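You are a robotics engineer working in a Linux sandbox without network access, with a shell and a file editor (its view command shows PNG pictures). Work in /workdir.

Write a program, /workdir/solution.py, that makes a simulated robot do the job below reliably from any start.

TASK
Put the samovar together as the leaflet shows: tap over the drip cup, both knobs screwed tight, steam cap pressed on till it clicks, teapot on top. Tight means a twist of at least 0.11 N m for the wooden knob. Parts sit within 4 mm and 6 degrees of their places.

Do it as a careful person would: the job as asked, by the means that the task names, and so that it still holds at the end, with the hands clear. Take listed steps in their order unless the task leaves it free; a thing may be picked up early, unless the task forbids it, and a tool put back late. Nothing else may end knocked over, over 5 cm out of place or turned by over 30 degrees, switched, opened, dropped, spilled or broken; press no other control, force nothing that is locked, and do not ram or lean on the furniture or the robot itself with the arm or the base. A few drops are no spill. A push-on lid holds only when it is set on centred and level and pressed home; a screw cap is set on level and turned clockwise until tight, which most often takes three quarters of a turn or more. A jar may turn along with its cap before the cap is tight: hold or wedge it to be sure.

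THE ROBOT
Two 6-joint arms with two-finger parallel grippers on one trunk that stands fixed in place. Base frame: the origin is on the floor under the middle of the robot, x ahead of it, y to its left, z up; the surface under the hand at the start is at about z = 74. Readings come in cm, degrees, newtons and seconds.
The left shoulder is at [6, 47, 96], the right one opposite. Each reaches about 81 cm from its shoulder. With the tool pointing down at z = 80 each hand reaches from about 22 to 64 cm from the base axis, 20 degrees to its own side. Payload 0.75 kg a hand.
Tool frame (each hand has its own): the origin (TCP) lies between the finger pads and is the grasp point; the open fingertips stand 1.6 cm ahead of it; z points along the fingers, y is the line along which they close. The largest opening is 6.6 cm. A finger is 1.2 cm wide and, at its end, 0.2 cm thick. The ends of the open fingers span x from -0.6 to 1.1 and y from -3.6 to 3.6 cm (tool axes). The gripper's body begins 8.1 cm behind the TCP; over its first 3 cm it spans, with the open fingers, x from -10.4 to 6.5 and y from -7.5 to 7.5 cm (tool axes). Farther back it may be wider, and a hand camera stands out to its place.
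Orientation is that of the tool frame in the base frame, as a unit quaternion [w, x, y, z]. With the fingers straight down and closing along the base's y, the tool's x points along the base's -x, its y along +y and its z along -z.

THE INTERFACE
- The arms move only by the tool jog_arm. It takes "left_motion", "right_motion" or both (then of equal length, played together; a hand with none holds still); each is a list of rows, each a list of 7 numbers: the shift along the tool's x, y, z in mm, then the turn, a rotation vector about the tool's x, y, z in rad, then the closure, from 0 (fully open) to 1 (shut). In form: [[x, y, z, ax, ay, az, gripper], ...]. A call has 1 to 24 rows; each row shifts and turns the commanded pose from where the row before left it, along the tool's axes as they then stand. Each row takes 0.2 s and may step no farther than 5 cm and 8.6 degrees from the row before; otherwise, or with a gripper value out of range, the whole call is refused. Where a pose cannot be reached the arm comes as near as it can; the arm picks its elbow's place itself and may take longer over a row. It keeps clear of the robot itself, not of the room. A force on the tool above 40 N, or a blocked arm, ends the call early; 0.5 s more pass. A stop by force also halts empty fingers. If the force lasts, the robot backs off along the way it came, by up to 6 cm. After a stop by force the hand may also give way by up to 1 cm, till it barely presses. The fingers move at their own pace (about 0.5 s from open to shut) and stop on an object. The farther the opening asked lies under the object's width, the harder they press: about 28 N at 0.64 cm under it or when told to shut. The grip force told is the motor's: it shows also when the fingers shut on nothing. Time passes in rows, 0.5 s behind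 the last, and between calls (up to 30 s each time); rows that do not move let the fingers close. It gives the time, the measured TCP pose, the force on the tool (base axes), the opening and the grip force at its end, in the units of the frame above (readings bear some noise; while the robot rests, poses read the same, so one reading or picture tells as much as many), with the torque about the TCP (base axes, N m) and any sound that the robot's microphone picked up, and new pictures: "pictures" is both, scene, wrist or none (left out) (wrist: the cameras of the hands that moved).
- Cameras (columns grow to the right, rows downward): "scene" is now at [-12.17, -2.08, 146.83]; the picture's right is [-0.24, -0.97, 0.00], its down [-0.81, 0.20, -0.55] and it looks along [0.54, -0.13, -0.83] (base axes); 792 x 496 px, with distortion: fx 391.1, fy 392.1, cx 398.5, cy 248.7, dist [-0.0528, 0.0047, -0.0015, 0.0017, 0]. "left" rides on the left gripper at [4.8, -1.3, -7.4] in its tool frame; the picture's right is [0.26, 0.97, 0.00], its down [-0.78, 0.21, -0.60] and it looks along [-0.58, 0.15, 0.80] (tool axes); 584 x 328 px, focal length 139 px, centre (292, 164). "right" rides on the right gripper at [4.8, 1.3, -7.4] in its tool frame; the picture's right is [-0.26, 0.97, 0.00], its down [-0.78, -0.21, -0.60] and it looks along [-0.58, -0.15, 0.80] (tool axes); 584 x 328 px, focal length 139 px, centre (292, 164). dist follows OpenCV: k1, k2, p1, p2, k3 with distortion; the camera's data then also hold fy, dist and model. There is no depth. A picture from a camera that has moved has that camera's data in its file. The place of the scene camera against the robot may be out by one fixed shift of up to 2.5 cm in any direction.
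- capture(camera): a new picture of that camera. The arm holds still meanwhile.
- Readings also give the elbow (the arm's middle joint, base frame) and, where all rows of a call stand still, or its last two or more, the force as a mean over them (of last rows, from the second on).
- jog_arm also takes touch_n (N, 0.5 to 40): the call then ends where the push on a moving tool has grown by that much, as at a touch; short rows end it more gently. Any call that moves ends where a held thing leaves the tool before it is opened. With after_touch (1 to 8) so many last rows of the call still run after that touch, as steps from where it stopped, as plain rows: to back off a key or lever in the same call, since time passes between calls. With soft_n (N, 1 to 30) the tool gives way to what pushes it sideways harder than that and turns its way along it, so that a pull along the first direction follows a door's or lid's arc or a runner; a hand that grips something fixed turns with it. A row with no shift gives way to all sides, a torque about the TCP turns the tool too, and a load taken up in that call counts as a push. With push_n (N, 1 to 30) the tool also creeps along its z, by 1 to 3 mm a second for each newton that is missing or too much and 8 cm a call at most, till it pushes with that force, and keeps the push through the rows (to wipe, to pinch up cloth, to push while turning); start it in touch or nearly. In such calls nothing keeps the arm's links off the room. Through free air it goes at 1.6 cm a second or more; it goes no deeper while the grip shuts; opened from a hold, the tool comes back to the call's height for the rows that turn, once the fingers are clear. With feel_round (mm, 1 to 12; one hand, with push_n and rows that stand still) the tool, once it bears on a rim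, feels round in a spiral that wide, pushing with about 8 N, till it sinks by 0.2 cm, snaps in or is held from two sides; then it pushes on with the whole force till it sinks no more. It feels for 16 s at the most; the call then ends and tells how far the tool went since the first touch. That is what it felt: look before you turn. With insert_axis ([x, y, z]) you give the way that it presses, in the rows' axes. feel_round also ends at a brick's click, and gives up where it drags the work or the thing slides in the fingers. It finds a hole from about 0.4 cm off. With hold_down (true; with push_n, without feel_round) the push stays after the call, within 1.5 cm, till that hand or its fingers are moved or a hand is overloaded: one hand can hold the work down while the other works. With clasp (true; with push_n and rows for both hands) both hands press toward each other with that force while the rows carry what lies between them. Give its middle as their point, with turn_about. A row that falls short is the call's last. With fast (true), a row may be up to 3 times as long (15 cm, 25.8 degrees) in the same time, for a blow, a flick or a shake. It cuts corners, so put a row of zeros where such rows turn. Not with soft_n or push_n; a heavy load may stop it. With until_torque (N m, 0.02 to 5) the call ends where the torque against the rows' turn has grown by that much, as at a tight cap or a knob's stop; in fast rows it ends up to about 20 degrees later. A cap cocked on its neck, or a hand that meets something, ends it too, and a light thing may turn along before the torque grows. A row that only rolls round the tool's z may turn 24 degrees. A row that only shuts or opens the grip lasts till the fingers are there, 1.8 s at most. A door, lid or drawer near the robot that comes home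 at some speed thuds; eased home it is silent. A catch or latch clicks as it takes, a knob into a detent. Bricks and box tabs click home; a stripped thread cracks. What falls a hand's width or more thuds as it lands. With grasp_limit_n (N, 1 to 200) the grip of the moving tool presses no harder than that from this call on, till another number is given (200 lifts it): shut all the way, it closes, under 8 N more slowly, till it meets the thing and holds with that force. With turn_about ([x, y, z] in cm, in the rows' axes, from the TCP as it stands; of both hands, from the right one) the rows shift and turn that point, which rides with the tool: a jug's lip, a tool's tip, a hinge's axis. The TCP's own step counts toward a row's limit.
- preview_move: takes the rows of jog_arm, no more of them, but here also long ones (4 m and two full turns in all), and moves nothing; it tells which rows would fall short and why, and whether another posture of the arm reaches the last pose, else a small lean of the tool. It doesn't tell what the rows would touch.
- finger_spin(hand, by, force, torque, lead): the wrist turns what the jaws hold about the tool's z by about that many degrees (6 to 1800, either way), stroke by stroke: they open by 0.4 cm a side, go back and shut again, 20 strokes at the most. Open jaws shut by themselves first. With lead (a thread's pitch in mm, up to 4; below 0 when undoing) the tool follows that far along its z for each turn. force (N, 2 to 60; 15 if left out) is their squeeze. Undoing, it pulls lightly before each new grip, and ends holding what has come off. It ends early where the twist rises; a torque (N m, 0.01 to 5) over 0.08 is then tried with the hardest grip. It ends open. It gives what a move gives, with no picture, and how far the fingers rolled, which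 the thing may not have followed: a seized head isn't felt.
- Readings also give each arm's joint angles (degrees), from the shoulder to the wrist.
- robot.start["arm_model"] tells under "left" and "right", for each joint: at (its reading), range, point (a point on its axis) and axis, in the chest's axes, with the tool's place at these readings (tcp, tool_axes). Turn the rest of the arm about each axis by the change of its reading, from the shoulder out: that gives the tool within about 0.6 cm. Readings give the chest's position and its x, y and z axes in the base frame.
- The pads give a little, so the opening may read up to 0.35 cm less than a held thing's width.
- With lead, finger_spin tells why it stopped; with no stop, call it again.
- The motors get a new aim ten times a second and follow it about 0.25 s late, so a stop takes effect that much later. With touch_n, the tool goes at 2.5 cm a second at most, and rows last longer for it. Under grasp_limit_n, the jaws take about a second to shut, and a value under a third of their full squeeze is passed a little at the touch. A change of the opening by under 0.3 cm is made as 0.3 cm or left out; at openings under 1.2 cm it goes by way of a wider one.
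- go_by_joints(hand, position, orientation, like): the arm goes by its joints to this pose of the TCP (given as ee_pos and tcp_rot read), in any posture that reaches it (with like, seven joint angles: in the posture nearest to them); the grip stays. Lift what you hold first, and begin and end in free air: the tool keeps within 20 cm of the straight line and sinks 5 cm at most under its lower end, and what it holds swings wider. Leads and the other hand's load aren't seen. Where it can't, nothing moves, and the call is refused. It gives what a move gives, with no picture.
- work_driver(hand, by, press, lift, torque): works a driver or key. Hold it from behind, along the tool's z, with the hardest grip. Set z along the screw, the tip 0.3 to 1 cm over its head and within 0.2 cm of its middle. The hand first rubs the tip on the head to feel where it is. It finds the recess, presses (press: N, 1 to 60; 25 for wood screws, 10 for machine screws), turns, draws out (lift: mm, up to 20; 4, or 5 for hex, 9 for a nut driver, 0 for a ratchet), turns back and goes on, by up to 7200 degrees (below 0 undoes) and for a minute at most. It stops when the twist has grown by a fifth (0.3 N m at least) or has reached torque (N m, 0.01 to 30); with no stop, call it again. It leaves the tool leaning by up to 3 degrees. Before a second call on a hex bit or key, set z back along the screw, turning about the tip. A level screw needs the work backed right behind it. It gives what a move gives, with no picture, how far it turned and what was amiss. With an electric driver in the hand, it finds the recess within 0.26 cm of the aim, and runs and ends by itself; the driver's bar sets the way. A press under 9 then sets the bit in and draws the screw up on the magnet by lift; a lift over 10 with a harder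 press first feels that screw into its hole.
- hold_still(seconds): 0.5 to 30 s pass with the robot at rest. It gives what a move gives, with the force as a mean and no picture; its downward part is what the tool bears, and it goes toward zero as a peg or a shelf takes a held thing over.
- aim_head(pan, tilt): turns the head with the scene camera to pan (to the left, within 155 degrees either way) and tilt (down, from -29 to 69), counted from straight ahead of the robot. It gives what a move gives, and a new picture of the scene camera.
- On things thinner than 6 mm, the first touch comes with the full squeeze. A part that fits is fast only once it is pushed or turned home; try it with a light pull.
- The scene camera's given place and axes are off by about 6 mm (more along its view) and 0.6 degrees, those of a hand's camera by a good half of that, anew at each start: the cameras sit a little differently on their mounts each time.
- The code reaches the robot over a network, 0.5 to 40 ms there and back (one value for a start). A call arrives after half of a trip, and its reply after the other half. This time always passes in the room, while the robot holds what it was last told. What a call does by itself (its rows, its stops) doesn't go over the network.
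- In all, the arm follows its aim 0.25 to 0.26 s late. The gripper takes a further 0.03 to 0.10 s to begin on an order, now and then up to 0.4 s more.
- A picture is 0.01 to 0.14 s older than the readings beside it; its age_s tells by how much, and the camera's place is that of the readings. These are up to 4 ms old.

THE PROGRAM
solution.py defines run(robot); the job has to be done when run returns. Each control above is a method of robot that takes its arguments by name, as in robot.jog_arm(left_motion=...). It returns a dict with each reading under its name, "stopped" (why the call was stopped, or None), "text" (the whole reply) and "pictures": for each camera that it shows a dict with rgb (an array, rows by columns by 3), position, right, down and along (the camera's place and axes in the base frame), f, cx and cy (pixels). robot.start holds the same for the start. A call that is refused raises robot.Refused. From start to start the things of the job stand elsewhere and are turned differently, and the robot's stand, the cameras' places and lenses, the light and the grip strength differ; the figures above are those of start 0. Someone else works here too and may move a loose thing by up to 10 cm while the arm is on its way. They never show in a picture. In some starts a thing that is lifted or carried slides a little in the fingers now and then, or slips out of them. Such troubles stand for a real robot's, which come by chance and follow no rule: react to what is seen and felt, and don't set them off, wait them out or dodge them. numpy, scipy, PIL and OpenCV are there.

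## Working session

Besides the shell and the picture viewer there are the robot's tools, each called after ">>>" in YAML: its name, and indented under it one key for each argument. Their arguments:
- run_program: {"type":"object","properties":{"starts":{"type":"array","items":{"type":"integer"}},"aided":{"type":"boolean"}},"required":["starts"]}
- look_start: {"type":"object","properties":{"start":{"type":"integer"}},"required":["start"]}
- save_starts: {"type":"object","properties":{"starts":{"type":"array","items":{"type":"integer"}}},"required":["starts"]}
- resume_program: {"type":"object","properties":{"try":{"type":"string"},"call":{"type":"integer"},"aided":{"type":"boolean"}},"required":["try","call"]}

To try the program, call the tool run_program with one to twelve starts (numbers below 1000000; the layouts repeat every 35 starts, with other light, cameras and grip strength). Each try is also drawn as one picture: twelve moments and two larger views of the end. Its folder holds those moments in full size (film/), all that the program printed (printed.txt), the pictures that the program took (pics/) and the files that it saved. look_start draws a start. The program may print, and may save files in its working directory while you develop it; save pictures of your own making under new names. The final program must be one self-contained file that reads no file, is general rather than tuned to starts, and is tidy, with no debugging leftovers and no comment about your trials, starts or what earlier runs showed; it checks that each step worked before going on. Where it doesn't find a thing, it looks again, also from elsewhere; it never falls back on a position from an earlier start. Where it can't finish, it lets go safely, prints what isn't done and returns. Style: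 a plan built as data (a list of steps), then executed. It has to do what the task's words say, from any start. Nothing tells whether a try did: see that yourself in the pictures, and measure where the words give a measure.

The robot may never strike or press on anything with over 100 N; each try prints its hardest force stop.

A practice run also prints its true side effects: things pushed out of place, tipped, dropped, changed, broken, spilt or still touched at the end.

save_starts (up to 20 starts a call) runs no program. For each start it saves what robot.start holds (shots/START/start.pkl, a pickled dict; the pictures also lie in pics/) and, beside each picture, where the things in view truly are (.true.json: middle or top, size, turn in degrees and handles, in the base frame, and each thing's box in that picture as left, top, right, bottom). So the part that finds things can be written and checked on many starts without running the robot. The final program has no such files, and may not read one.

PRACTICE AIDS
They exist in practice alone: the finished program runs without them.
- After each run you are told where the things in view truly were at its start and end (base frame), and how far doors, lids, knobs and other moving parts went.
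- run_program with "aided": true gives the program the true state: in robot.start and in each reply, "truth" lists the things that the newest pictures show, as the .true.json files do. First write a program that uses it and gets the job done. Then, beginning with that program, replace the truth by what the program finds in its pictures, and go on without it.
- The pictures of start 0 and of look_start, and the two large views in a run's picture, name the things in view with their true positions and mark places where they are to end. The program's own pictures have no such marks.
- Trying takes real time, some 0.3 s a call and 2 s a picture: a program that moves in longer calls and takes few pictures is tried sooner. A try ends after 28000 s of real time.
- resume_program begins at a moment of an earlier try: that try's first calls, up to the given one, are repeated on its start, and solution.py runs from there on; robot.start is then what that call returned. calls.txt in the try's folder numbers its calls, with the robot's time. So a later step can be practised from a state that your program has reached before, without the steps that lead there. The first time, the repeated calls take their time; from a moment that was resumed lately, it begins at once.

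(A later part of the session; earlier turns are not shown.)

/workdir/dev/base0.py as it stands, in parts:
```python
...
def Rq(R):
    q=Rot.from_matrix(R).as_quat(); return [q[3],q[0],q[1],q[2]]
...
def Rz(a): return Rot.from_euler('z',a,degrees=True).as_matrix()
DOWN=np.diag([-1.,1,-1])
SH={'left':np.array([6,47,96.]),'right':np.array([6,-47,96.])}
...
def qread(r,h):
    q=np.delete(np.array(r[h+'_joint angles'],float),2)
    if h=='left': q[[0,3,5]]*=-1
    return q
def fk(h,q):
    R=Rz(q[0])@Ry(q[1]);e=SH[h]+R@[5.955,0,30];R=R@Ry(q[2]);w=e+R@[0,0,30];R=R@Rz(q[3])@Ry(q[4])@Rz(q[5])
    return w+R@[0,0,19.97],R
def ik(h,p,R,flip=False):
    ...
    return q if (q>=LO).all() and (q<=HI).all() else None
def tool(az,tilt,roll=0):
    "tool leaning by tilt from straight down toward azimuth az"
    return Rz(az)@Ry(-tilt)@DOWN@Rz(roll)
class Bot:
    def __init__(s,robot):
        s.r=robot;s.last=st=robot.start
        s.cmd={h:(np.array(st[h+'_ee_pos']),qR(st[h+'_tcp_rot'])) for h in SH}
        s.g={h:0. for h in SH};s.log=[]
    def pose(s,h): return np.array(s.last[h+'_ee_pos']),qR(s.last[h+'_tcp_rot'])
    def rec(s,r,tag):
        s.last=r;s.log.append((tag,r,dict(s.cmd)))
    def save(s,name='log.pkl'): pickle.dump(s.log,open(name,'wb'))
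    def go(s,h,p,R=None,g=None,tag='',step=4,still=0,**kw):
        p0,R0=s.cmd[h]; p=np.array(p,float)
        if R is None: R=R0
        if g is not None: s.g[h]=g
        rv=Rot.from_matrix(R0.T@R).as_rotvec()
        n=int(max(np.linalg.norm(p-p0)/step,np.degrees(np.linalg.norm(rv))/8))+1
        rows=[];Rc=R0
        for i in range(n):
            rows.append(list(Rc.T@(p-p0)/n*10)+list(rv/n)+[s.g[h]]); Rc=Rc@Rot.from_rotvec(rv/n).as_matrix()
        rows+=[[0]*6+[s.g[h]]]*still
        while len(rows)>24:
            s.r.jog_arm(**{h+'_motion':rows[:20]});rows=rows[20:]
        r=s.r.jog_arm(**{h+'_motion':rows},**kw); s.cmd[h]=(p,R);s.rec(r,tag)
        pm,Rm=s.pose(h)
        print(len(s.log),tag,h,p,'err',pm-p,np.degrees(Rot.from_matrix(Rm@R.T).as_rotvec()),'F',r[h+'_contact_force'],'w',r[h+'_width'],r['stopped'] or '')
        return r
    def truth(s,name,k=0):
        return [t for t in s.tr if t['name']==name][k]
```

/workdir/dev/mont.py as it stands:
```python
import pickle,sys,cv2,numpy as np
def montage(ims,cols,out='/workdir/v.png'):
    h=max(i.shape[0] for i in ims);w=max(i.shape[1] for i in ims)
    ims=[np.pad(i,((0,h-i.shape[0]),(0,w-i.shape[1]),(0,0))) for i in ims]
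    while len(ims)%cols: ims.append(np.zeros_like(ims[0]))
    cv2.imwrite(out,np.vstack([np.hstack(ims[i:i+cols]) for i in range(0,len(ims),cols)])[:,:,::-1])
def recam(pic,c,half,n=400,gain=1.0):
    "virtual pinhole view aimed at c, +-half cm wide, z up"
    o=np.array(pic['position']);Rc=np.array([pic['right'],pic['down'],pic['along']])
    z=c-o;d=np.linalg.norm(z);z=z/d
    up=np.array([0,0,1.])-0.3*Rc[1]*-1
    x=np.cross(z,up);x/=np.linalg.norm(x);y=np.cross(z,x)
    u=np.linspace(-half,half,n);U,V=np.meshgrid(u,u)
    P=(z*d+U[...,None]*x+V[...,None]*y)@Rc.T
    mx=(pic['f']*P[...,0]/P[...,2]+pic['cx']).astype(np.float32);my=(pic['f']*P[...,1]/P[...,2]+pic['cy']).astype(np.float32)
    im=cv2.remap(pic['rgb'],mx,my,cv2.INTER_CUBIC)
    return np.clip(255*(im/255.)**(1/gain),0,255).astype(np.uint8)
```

View /workdir/v.png

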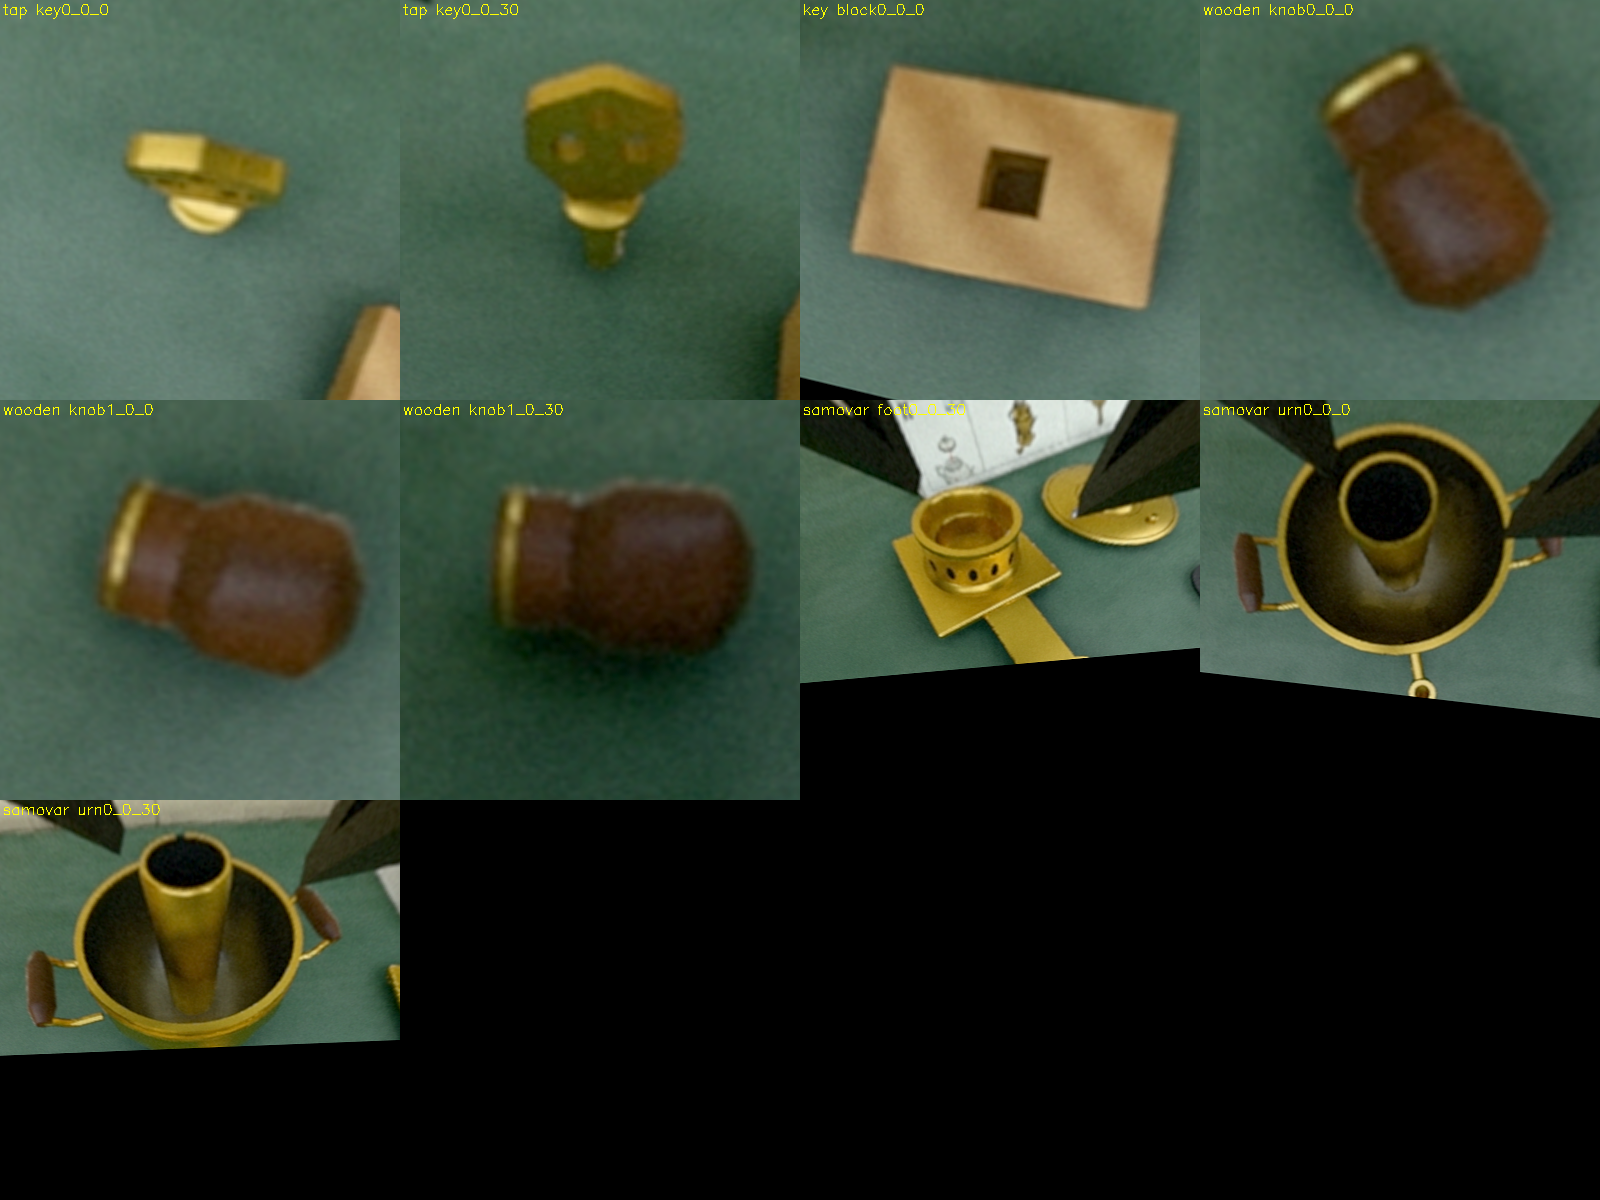

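```bash
cd /workdir/dev; python3 - <<'E'
import re
s=open('base0.py').read()
s=s.replace("def tool(az","def ik2(h,p,R):\n    q=ik(h,p,R)\n    f=ik(h,p,R,True)\n    if q is None or (f is not None and abs(f[3])<abs(q[3])): return f\n    return q\ndef tool(az")
s=s.replace("        print(len(s.log),tag,h,p,","        say(len(s.log),tag,h,p,")
s=s.replace("class Bot:","def say(*a):\n    with open('say.txt','a') as f: print(*a,file=f)\nclass Bot:")
open('base0.py','w').write(s)
E
cat > e2.py <<'E'
def run(robot):
    b=Bot(robot)
    tr=robot.start['truth']
    b.tr=tr['things'] if isinstance(tr,dict) else tr
    b.go('left',[25,47,105],DOWN)
    # leaflet
    tl=22
    n=np.array([np.cos(np.radians(tl)),0,-np.sin(np.radians(tl))]);up=np.array([-n[2],0,n[0]])
    R=tool(0,90-tl)
    b.go('right',[55,-17,100],R)
    for hh,ys in ((23,(-1,-9,-17,-25,-33)),(14.5,(-33,-25,-17,-9,-1))):
        for y in ys:
            c=np.array([65.0,y,74])+up*hh
            p=c-R@[3,0,4.0]
            if ik2('right',p,R) is None: say('noik',y,hh);continue
            b.go('right',p,R,tag=f'leaf_{hh}_{y}',pictures='wrist',still=2)
    b.go('right',[50,-20,100]);b.go('right',[25,-47,105],DOWN)
    def view(h,c,az,tilt,roll,off,tag,zs=104):
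        R=tool(az,tilt,roll);p=np.array(c)-R@off
        if ik2(h,p,R) is None: say('no ik',tag);return
        pc=b.cmd[h][0]
        b.go(h,[pc[0],pc[1],max(pc[2],zs)]);b.go(h,[p[0],p[1],max(p[2],zs)],R)
        b.go(h,p,R,tag=tag,pictures='wrist',still=2)
    f=[47.4,12.1,80]
    view('left',f,-40,10,0,[2,0,5],'foot_a',96)
    view('left',f,-40,35,0,[2,0,5],'foot_b',96)
    view('left',[47.4,12.1,78],-40,60,0,[1,0,9],'foot_c',96)
    u=[53,36.4,86]
    view('left',[53,36.4,92],-10,0,0,[-1,0,5],'urn_top')
    view('left',[53,36.4,82],-10,60,0,[-1,0,16],'urn_b')
    view('left',[43,39,84],-10,20,0,[2,0,6],'urn_tap')
    view('left',[53,36.4,82],-20,75,0,[-1,0,17],'urn_c')
    b.go('left',[35,40,105]);b.go('left',[25,47,105],DOWN)
    view('right',[51.6,-13.8,77],40,60,0,[0,0,10],'lid_c',96)
    view('right',[54.7,-31.4,77],20,65,0,[1,0,9],'crown_c',96)
    view('right',[52.5,9,80],50,45,0,[1,0,10],'foot_r',96)
    b.save()
E
cat base0.py e2.py > ../solution.py
```

```text
(no output)
```

>>> run_program:
  starts: [10]
  aided: true

```text
start 10: the program ran to its end; ended at 72 s after 43 calls; force stops 0; side effects: none; picture: runs/006_start10/film.png
truly, at the start (base frame, cm): samovar foot middle [46.8, 6.3, 77.1], turned -96.0 degrees; ash pan middle [26.1, -5.5, 75.0], turned 49.0 degrees; iron grate middle [35.8, -12.2, 75.4], turned 115.0 degrees; samovar urn middle [53.6, 34.0, 82.9], turned -76.0 degrees; ring lid middle [51.6, -13.8, 75.7], turned -91.0 degrees; samovar crown middle [54.7, -31.4, 76.2], turned 55.0 degrees; small teapot middle [32.6, -37.3, 77.9], turned 156.0 degrees; small teapot lid middle [29.7, -21.5, 75.6], turned -82.0 degrees; tap key middle [32.7, 48.9, 77.1], turned -77.0 degrees; wooden knob middle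 [30.6, 21.9, 75.2], turned -174.0 degrees; wooden knob middle [26.9, 8.8, 75.2], turned -147.0 degrees; steam cap middle [27.4, -13.5, 75.0], turned 129.0 degrees; key block middle [30.0, 41.0, 75.1], turned -90.0 degrees; leaflet middle [74.5, -17.0, 87.3], turned -91.0 degrees
truly, at the end (base frame, cm): samovar foot middle [46.8, 6.3, 77.1], turned -96.0 degrees; ash pan middle [26.1, -5.5, 75.0], turned 49.0 degrees; iron grate middle [35.8, -12.2, 75.4], turned 115.0 degrees; samovar urn middle [53.6, 34.0, 82.9], turned -76.0 degrees; ring lid middle [51.6, -13.8, 75.7], turned -91.0 degrees; samovar crown middle [54.7, -31.4, 76.2], turned 55.0 degrees; small teapot middle [32.6, -37.3, 77.9], turned 156.0 degrees; small teapot lid middle [29.7, -21.5, 75.6], turned -82.0 degrees; tap key middle [32.7, 48.9, 77.1], turned -77.0 degrees; wooden knob middle [30.6, 21.9, 75.2], turned -174.0 degrees; wooden knob middle [26.9, 8.8, 75.2], turned -147.0 degrees; steam cap middle [27.4, -13.5, 75.0], turned 129.0 degrees; leaflet middle [74.5, -17.0, 87.3], turned -91.0 degrees; key block middle [30.0, 41.0, 75.1], turned -90.0 degrees
```

```bash
cd /workdir/dev; grep -i "no" ../runs/006_start10/say.txt; cat > m2.py <<'E'
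from mont import *
log=pickle.load(open('../runs/006_start10/log.pkl','rb'))
ims=[]
tl=22
n=np.array([np.cos(np.radians(tl)),0,-np.sin(np.radians(tl))]);up=np.array([-n[2],0,n[0]])
for tag,r,cmd in log:
    if not tag.startswith('leaf'): continue
    _,hh,y=tag.split('_');p=r['pictures']['right']
    c=np.array([65.0,float(y),74])+up*float(hh)
    ims.append(recam(p,c+up*.5,5.5,n=390,gain=1.1))
ims=ims[:5]+ims[5:][::-1]
montage(ims,5)
E
python3 m2.py
```

```text
noik -1 23
noik -9 23
noik -1 14.5
```

View /workdir/v.png

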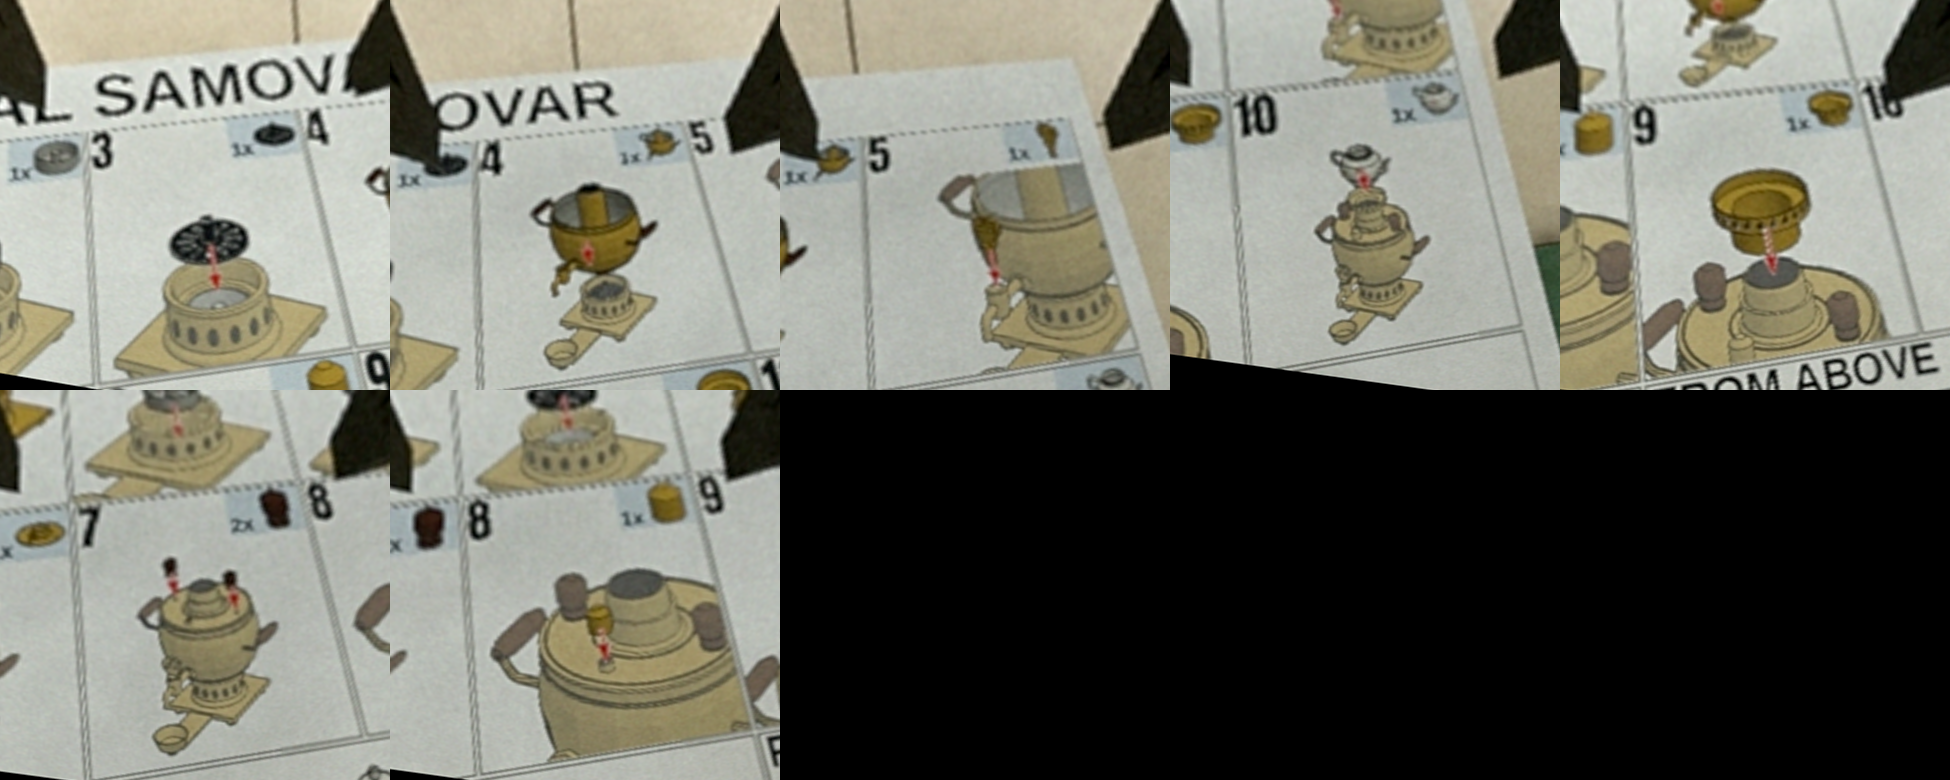

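```bash
cd /workdir/dev; cat > m3.py <<'E'
from mont import *
log=pickle.load(open('../runs/006_start10/log.pkl','rb'))
ims=[]
C={'foot':([47.4,12.1,78],8),'urn':([53,36.4,84],13),'lid':([51.6,-13.8,76],9),'crown':([54.7,-31.4,76],5.5)}
for tag,r,cmd in log:
    if not tag.split('_')[0] in C: continue
    c,hf=C[tag.split('_')[0]]
    if tag=='urn_tap': c,hf=[42,39,80],7
    p=list(r['pictures'].values())[0]
    im=recam(p,np.array(c),hf,n=480,gain=1.3);cv2.putText(im,tag,(2,14),0,.5,(255,255,0));ims.append(im)
montage(ims,4)
E
python3 m3.py
```

```text
(no output)
```

View /workdir/v.png

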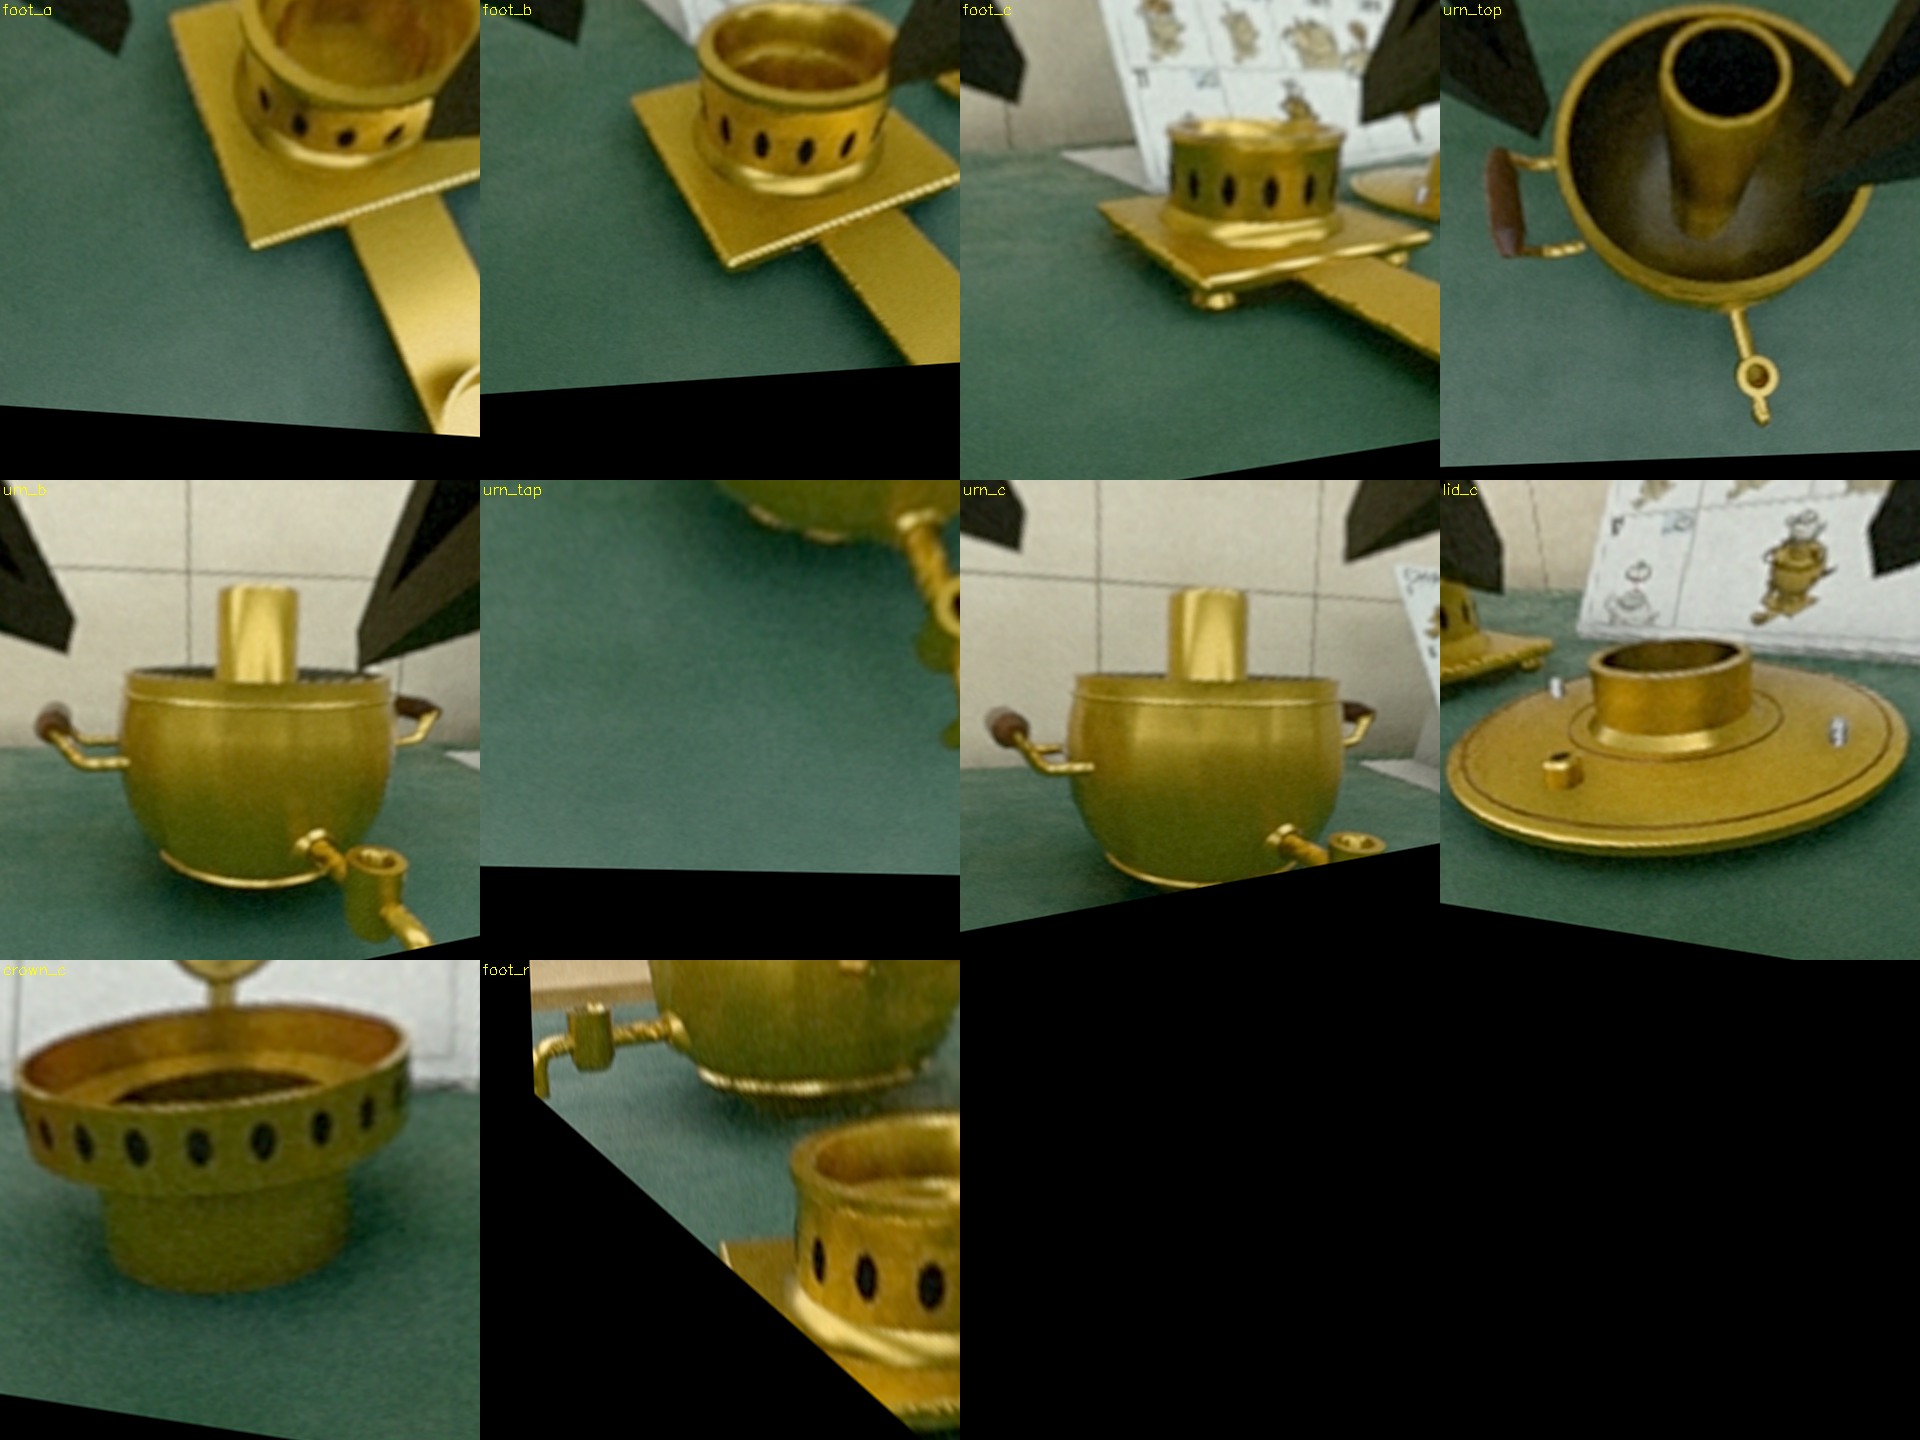

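```bash
cd /workdir/dev; cat > m4.py <<'E'
from mont import *
ims=[]
for s in range(35):
    im=pickle.load(open(f'../shots/{s}/start.pkl','rb'))['pictures']['scene']['rgb']
    im=cv2.resize(im,(380,238),interpolation=cv2.INTER_AREA);cv2.putText(im,str(s),(2,14),0,.5,(255,0,0),2);ims.append(im)
montage(ims,5)
E
python3 m4.py
```

```text
(no output)
```

View /workdir/v.png

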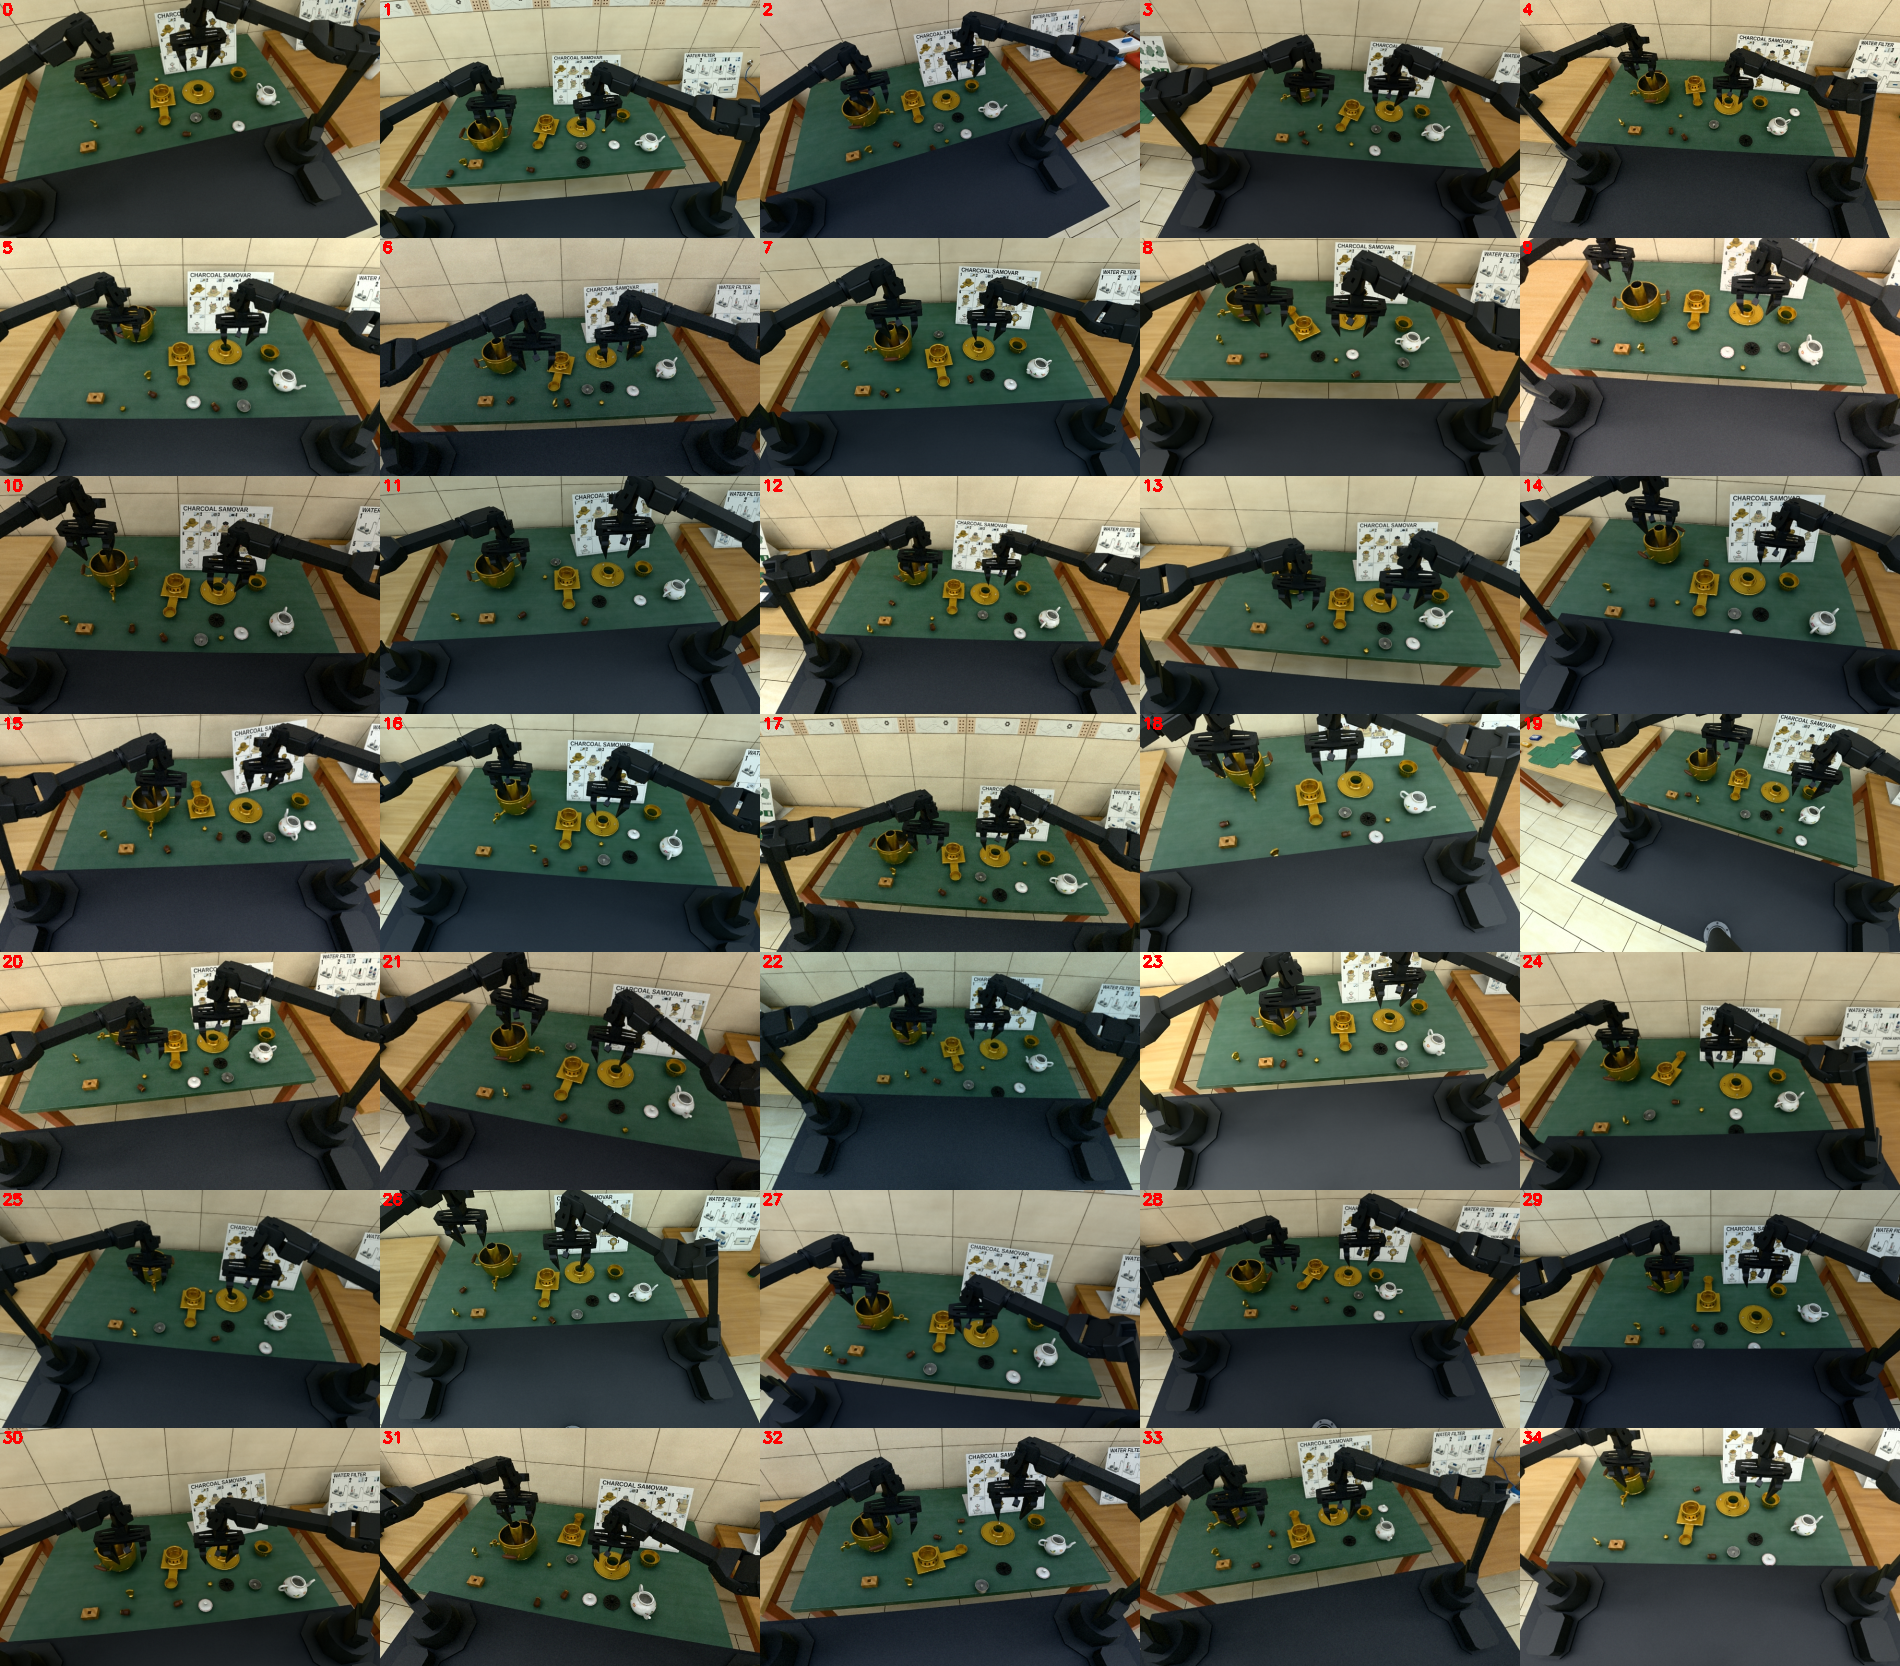

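```bash
cd /workdir/dev
cat >> base0.py <<'E'
def goq(b,h,q1,tag='',still=0,g=None,**kw):
    q0=b.q[h];q1=np.array(q1,float)
    if g is not None: b.g[h]=g
    n=1
    while True:
        P=[fk(h,q0+(q1-q0)*i/n) for i in range(n+1)]
        rows=[list(A[1].T@(B[0]-A[0])*10)+list(Rot.from_matrix(A[1].T@B[1]).as_rotvec())+[b.g[h]] for A,B in zip(P,P[1:])]
        a=np.array(rows)
        if np.linalg.norm(a[:,:3],axis=1).max()<40 and np.linalg.norm(a[:,3:6],axis=1).max()<.14: break
        n+=1
    rows+=[[0]*6+[b.g[h]]]*still
    while len(rows)>24:
        b.r.jog_arm(**{h+'_motion':rows[:20]});rows=rows[20:]
    r=b.r.jog_arm(**{h+'_motion':rows},**kw);b.q[h]=q1;b.cmd[h]=P[-1];b.rec(r,tag)
    say(len(b.log),tag,h,q1,'dq',qread(r,h)-q1,'dp',b.pose(h)[0]-P[-1][0],r['stopped'] or '')
    return r
def sync(b,h,p,R):
    q=ik2(h,np.array(p,float),R);like=np.insert(q*([-1,1,1,-1,1,-1] if h=='left' else 1),2,0)
    r=b.r.go_by_joints(hand=h,position=list(p),orientation=Rq(R),like=list(like))
    if not hasattr(b,'q'): b.q={}
    b.q[h]=q;b.cmd[h]=(np.array(p,float),R);b.rec(r,'sync');say('sync',h,q,qread(r,h)-q)
E
cat > e3.py <<'E'
def run(robot):
    b=Bot(robot);rng=np.random.default_rng(1)
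    for h,s in (('left',1),('right',-1)): sync(b,h,[25,47*s,107],DOWN)
    for h,s in (('right',-1),('left',1)):
        n=0;home=b.q[h]
        while n<36:
            p=np.array([rng.uniform(28,55),s*rng.uniform(-5,42),rng.uniform(88,108)])
            az=np.degrees(np.arctan2(*(p-SH[h])[1::-1]))
            R=tool(az+rng.uniform(-50,50),rng.uniform(-10,40),0);R=R@Rz(rng.uniform(-100,100)*(n%3==0))
            q=ik(h,p,R)
            if q is None or abs(q[3])>80 or q[4]<15 or q[2]<20: continue
            P=[fk(h,b.q[h]+(q-b.q[h])*t)[0] for t in np.linspace(0,1,15)]
            if any(x[2]<87 or (x[2]<98 and x[0]>36 and x[1]>13) or (x[0]>52 and x[1]<10 and x[2]<100) for x in P): continue
            goq(b,h,q,tag='cal_'+h,still=2,pictures='wrist');n+=1
        goq(b,h,home)
    h='right'
    p0=np.array([38,-12,95.]);R=tool(45,0)
    goq(b,h,ik(h,p0,R))
    for ax in range(3):
        for d in list(range(1,9))+list(range(7,-9,-1))+list(range(-7,1)):
            goq(b,h,ik(h,p0+np.eye(3)[ax]*d*.2,R),tag=f'step{ax}')
    for k in range(3): b.rec(robot.hold_still(seconds=2),'hold');say(b.pose(h)[0])
    b.save()
E
cat base0.py e3.py > ../solution.py
```

```text
(no output)
```

>>> run_program:
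  starts: [10,45]
  aided: true

```text
start 10: the program ran to its end; ended at 287 s after 176 calls; force stops 0; side effects: none; picture: runs/007_start10/film.png
truly, at the start (base frame, cm): samovar foot middle [46.8, 6.3, 77.1], turned -96.0 degrees; ash pan middle [26.1, -5.5, 75.0], turned 49.0 degrees; iron grate middle [35.8, -12.2, 75.4], turned 115.0 degrees; samovar urn middle [53.6, 34.0, 82.9], turned -76.0 degrees; ring lid middle [51.6, -13.8, 75.7], turned -91.0 degrees; samovar crown middle [54.7, -31.4, 76.2], turned 55.0 degrees; small teapot middle [32.6, -37.3, 77.9], turned 156.0 degrees; small teapot lid middle [29.7, -21.5, 75.6], turned -82.0 degrees; tap key middle [32.7, 48.9, 77.1], turned -77.0 degrees; wooden knob middle [30.6, 21.9, 75.2], turned -174.0 degrees; wooden knob middle [26.9, 8.8, 75.2], turned -147.0 degrees; steam cap middle [27.4, -13.5, 75.0], turned 129.0 degrees; key block middle [30.0, 41.0, 75.1], turned -90.0 degrees; leaflet middle [74.5, -17.0, 87.3], turned -91.0 degrees
truly, at the end (base frame, cm): samovar foot middle [46.8, 6.3, 77.1], turned -96.0 degrees; ash pan middle [26.1, -5.5, 75.0], turned 49.0 degrees; iron grate middle [35.8, -12.2, 75.4], turned 115.0 degrees; samovar urn middle [53.6, 34.0, 82.9], turned -76.0 degrees; ring lid middle [51.6, -13.8, 75.7], turned -91.0 degrees; samovar crown middle [54.7, -31.4, 76.2], turned 55.0 degrees; small teapot middle [32.6, -37.3, 77.9], turned 156.0 degrees; small teapot lid middle [29.7, -21.5, 75.6], turned -82.0 degrees; tap key middle [32.7, 48.9, 77.1], turned -77.0 degrees; wooden knob middle [30.6, 21.9, 75.2], turned -174.0 degrees; wooden knob middle [26.9, 8.8, 75.2], turned -147.0 degrees; steam cap middle [27.4, -13.5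, 75.0], turned 129.0 degrees; key block middle [30.0, 41.0, 75.1], turned -90.0 degrees; leaflet middle [74.5, -17.0, 87.3], turned -91.0 degrees

start 45: the program ran to its end; ended at 293 s after 176 calls; force stops 0; side effects: none; picture: runs/007_start45/film.png
truly, at the start (base frame, cm): samovar foot middle [46.8, 6.3, 77.1], turned -96.0 degrees; ash pan middle [26.1, -5.5, 75.0], turned 49.0 degrees; iron grate middle [35.8, -12.2, 75.4], turned 115.0 degrees; samovar urn middle [53.6, 34.0, 82.9], turned -76.0 degrees; ring lid middle [51.6, -13.8, 75.7], turned -91.0 degrees; samovar crown middle [54.7, -31.4, 76.2], turned 55.0 degrees; small teapot middle [32.6, -37.3, 77.9], turned 156.0 degrees; small teapot lid middle [29.7, -21.5, 75.6], turned -82.0 degrees; tap key middle [32.7, 48.9, 77.1], turned -77.0 degrees; wooden knob middle [30.6, 21.9, 75.2], turned -174.0 degrees; wooden knob middle [26.9, 8.8, 75.2], turned -147.0 degrees; steam cap middle [27.4, -13.5, 75.0], turned 129.0 degrees; key block middle [30.0, 41.0, 75.1], turned -90.0 degrees
truly, at the end (base frame, cm): samovar foot middle [46.8, 6.3, 77.1], turned -96.0 degrees; ash pan middle [26.1, -5.5, 75.0], turned 49.0 degrees; iron grate middle [35.8, -12.2, 75.4], turned 115.0 degrees; samovar urn middle [53.6, 34.0, 82.9], turned -76.0 degrees; ring lid middle [51.6, -13.8, 75.7], turned -91.0 degrees; samovar crown middle [54.7, -31.4, 76.2], turned 55.0 degrees; small teapot middle [32.6, -37.3, 77.9], turned 156.0 degrees; small teapot lid middle [29.7, -21.5, 75.6], turned -82.0 degrees; tap key middle [32.7, 48.9, 77.1], turned -77.0 degrees; wooden knob middle [30.6, 21.9, 75.2], turned -174.0 degrees; wooden knob middle [26.9, 8.8, 75.2], turned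 -147.0 degrees; steam cap middle [27.4, -13.5, 75.0], turned 129.0 degrees; key block middle [30.0, 41.0, 75.1], turned -90.0 degrees; leaflet middle [74.5, -17.0, 87.3], turned -91.0 degrees
```

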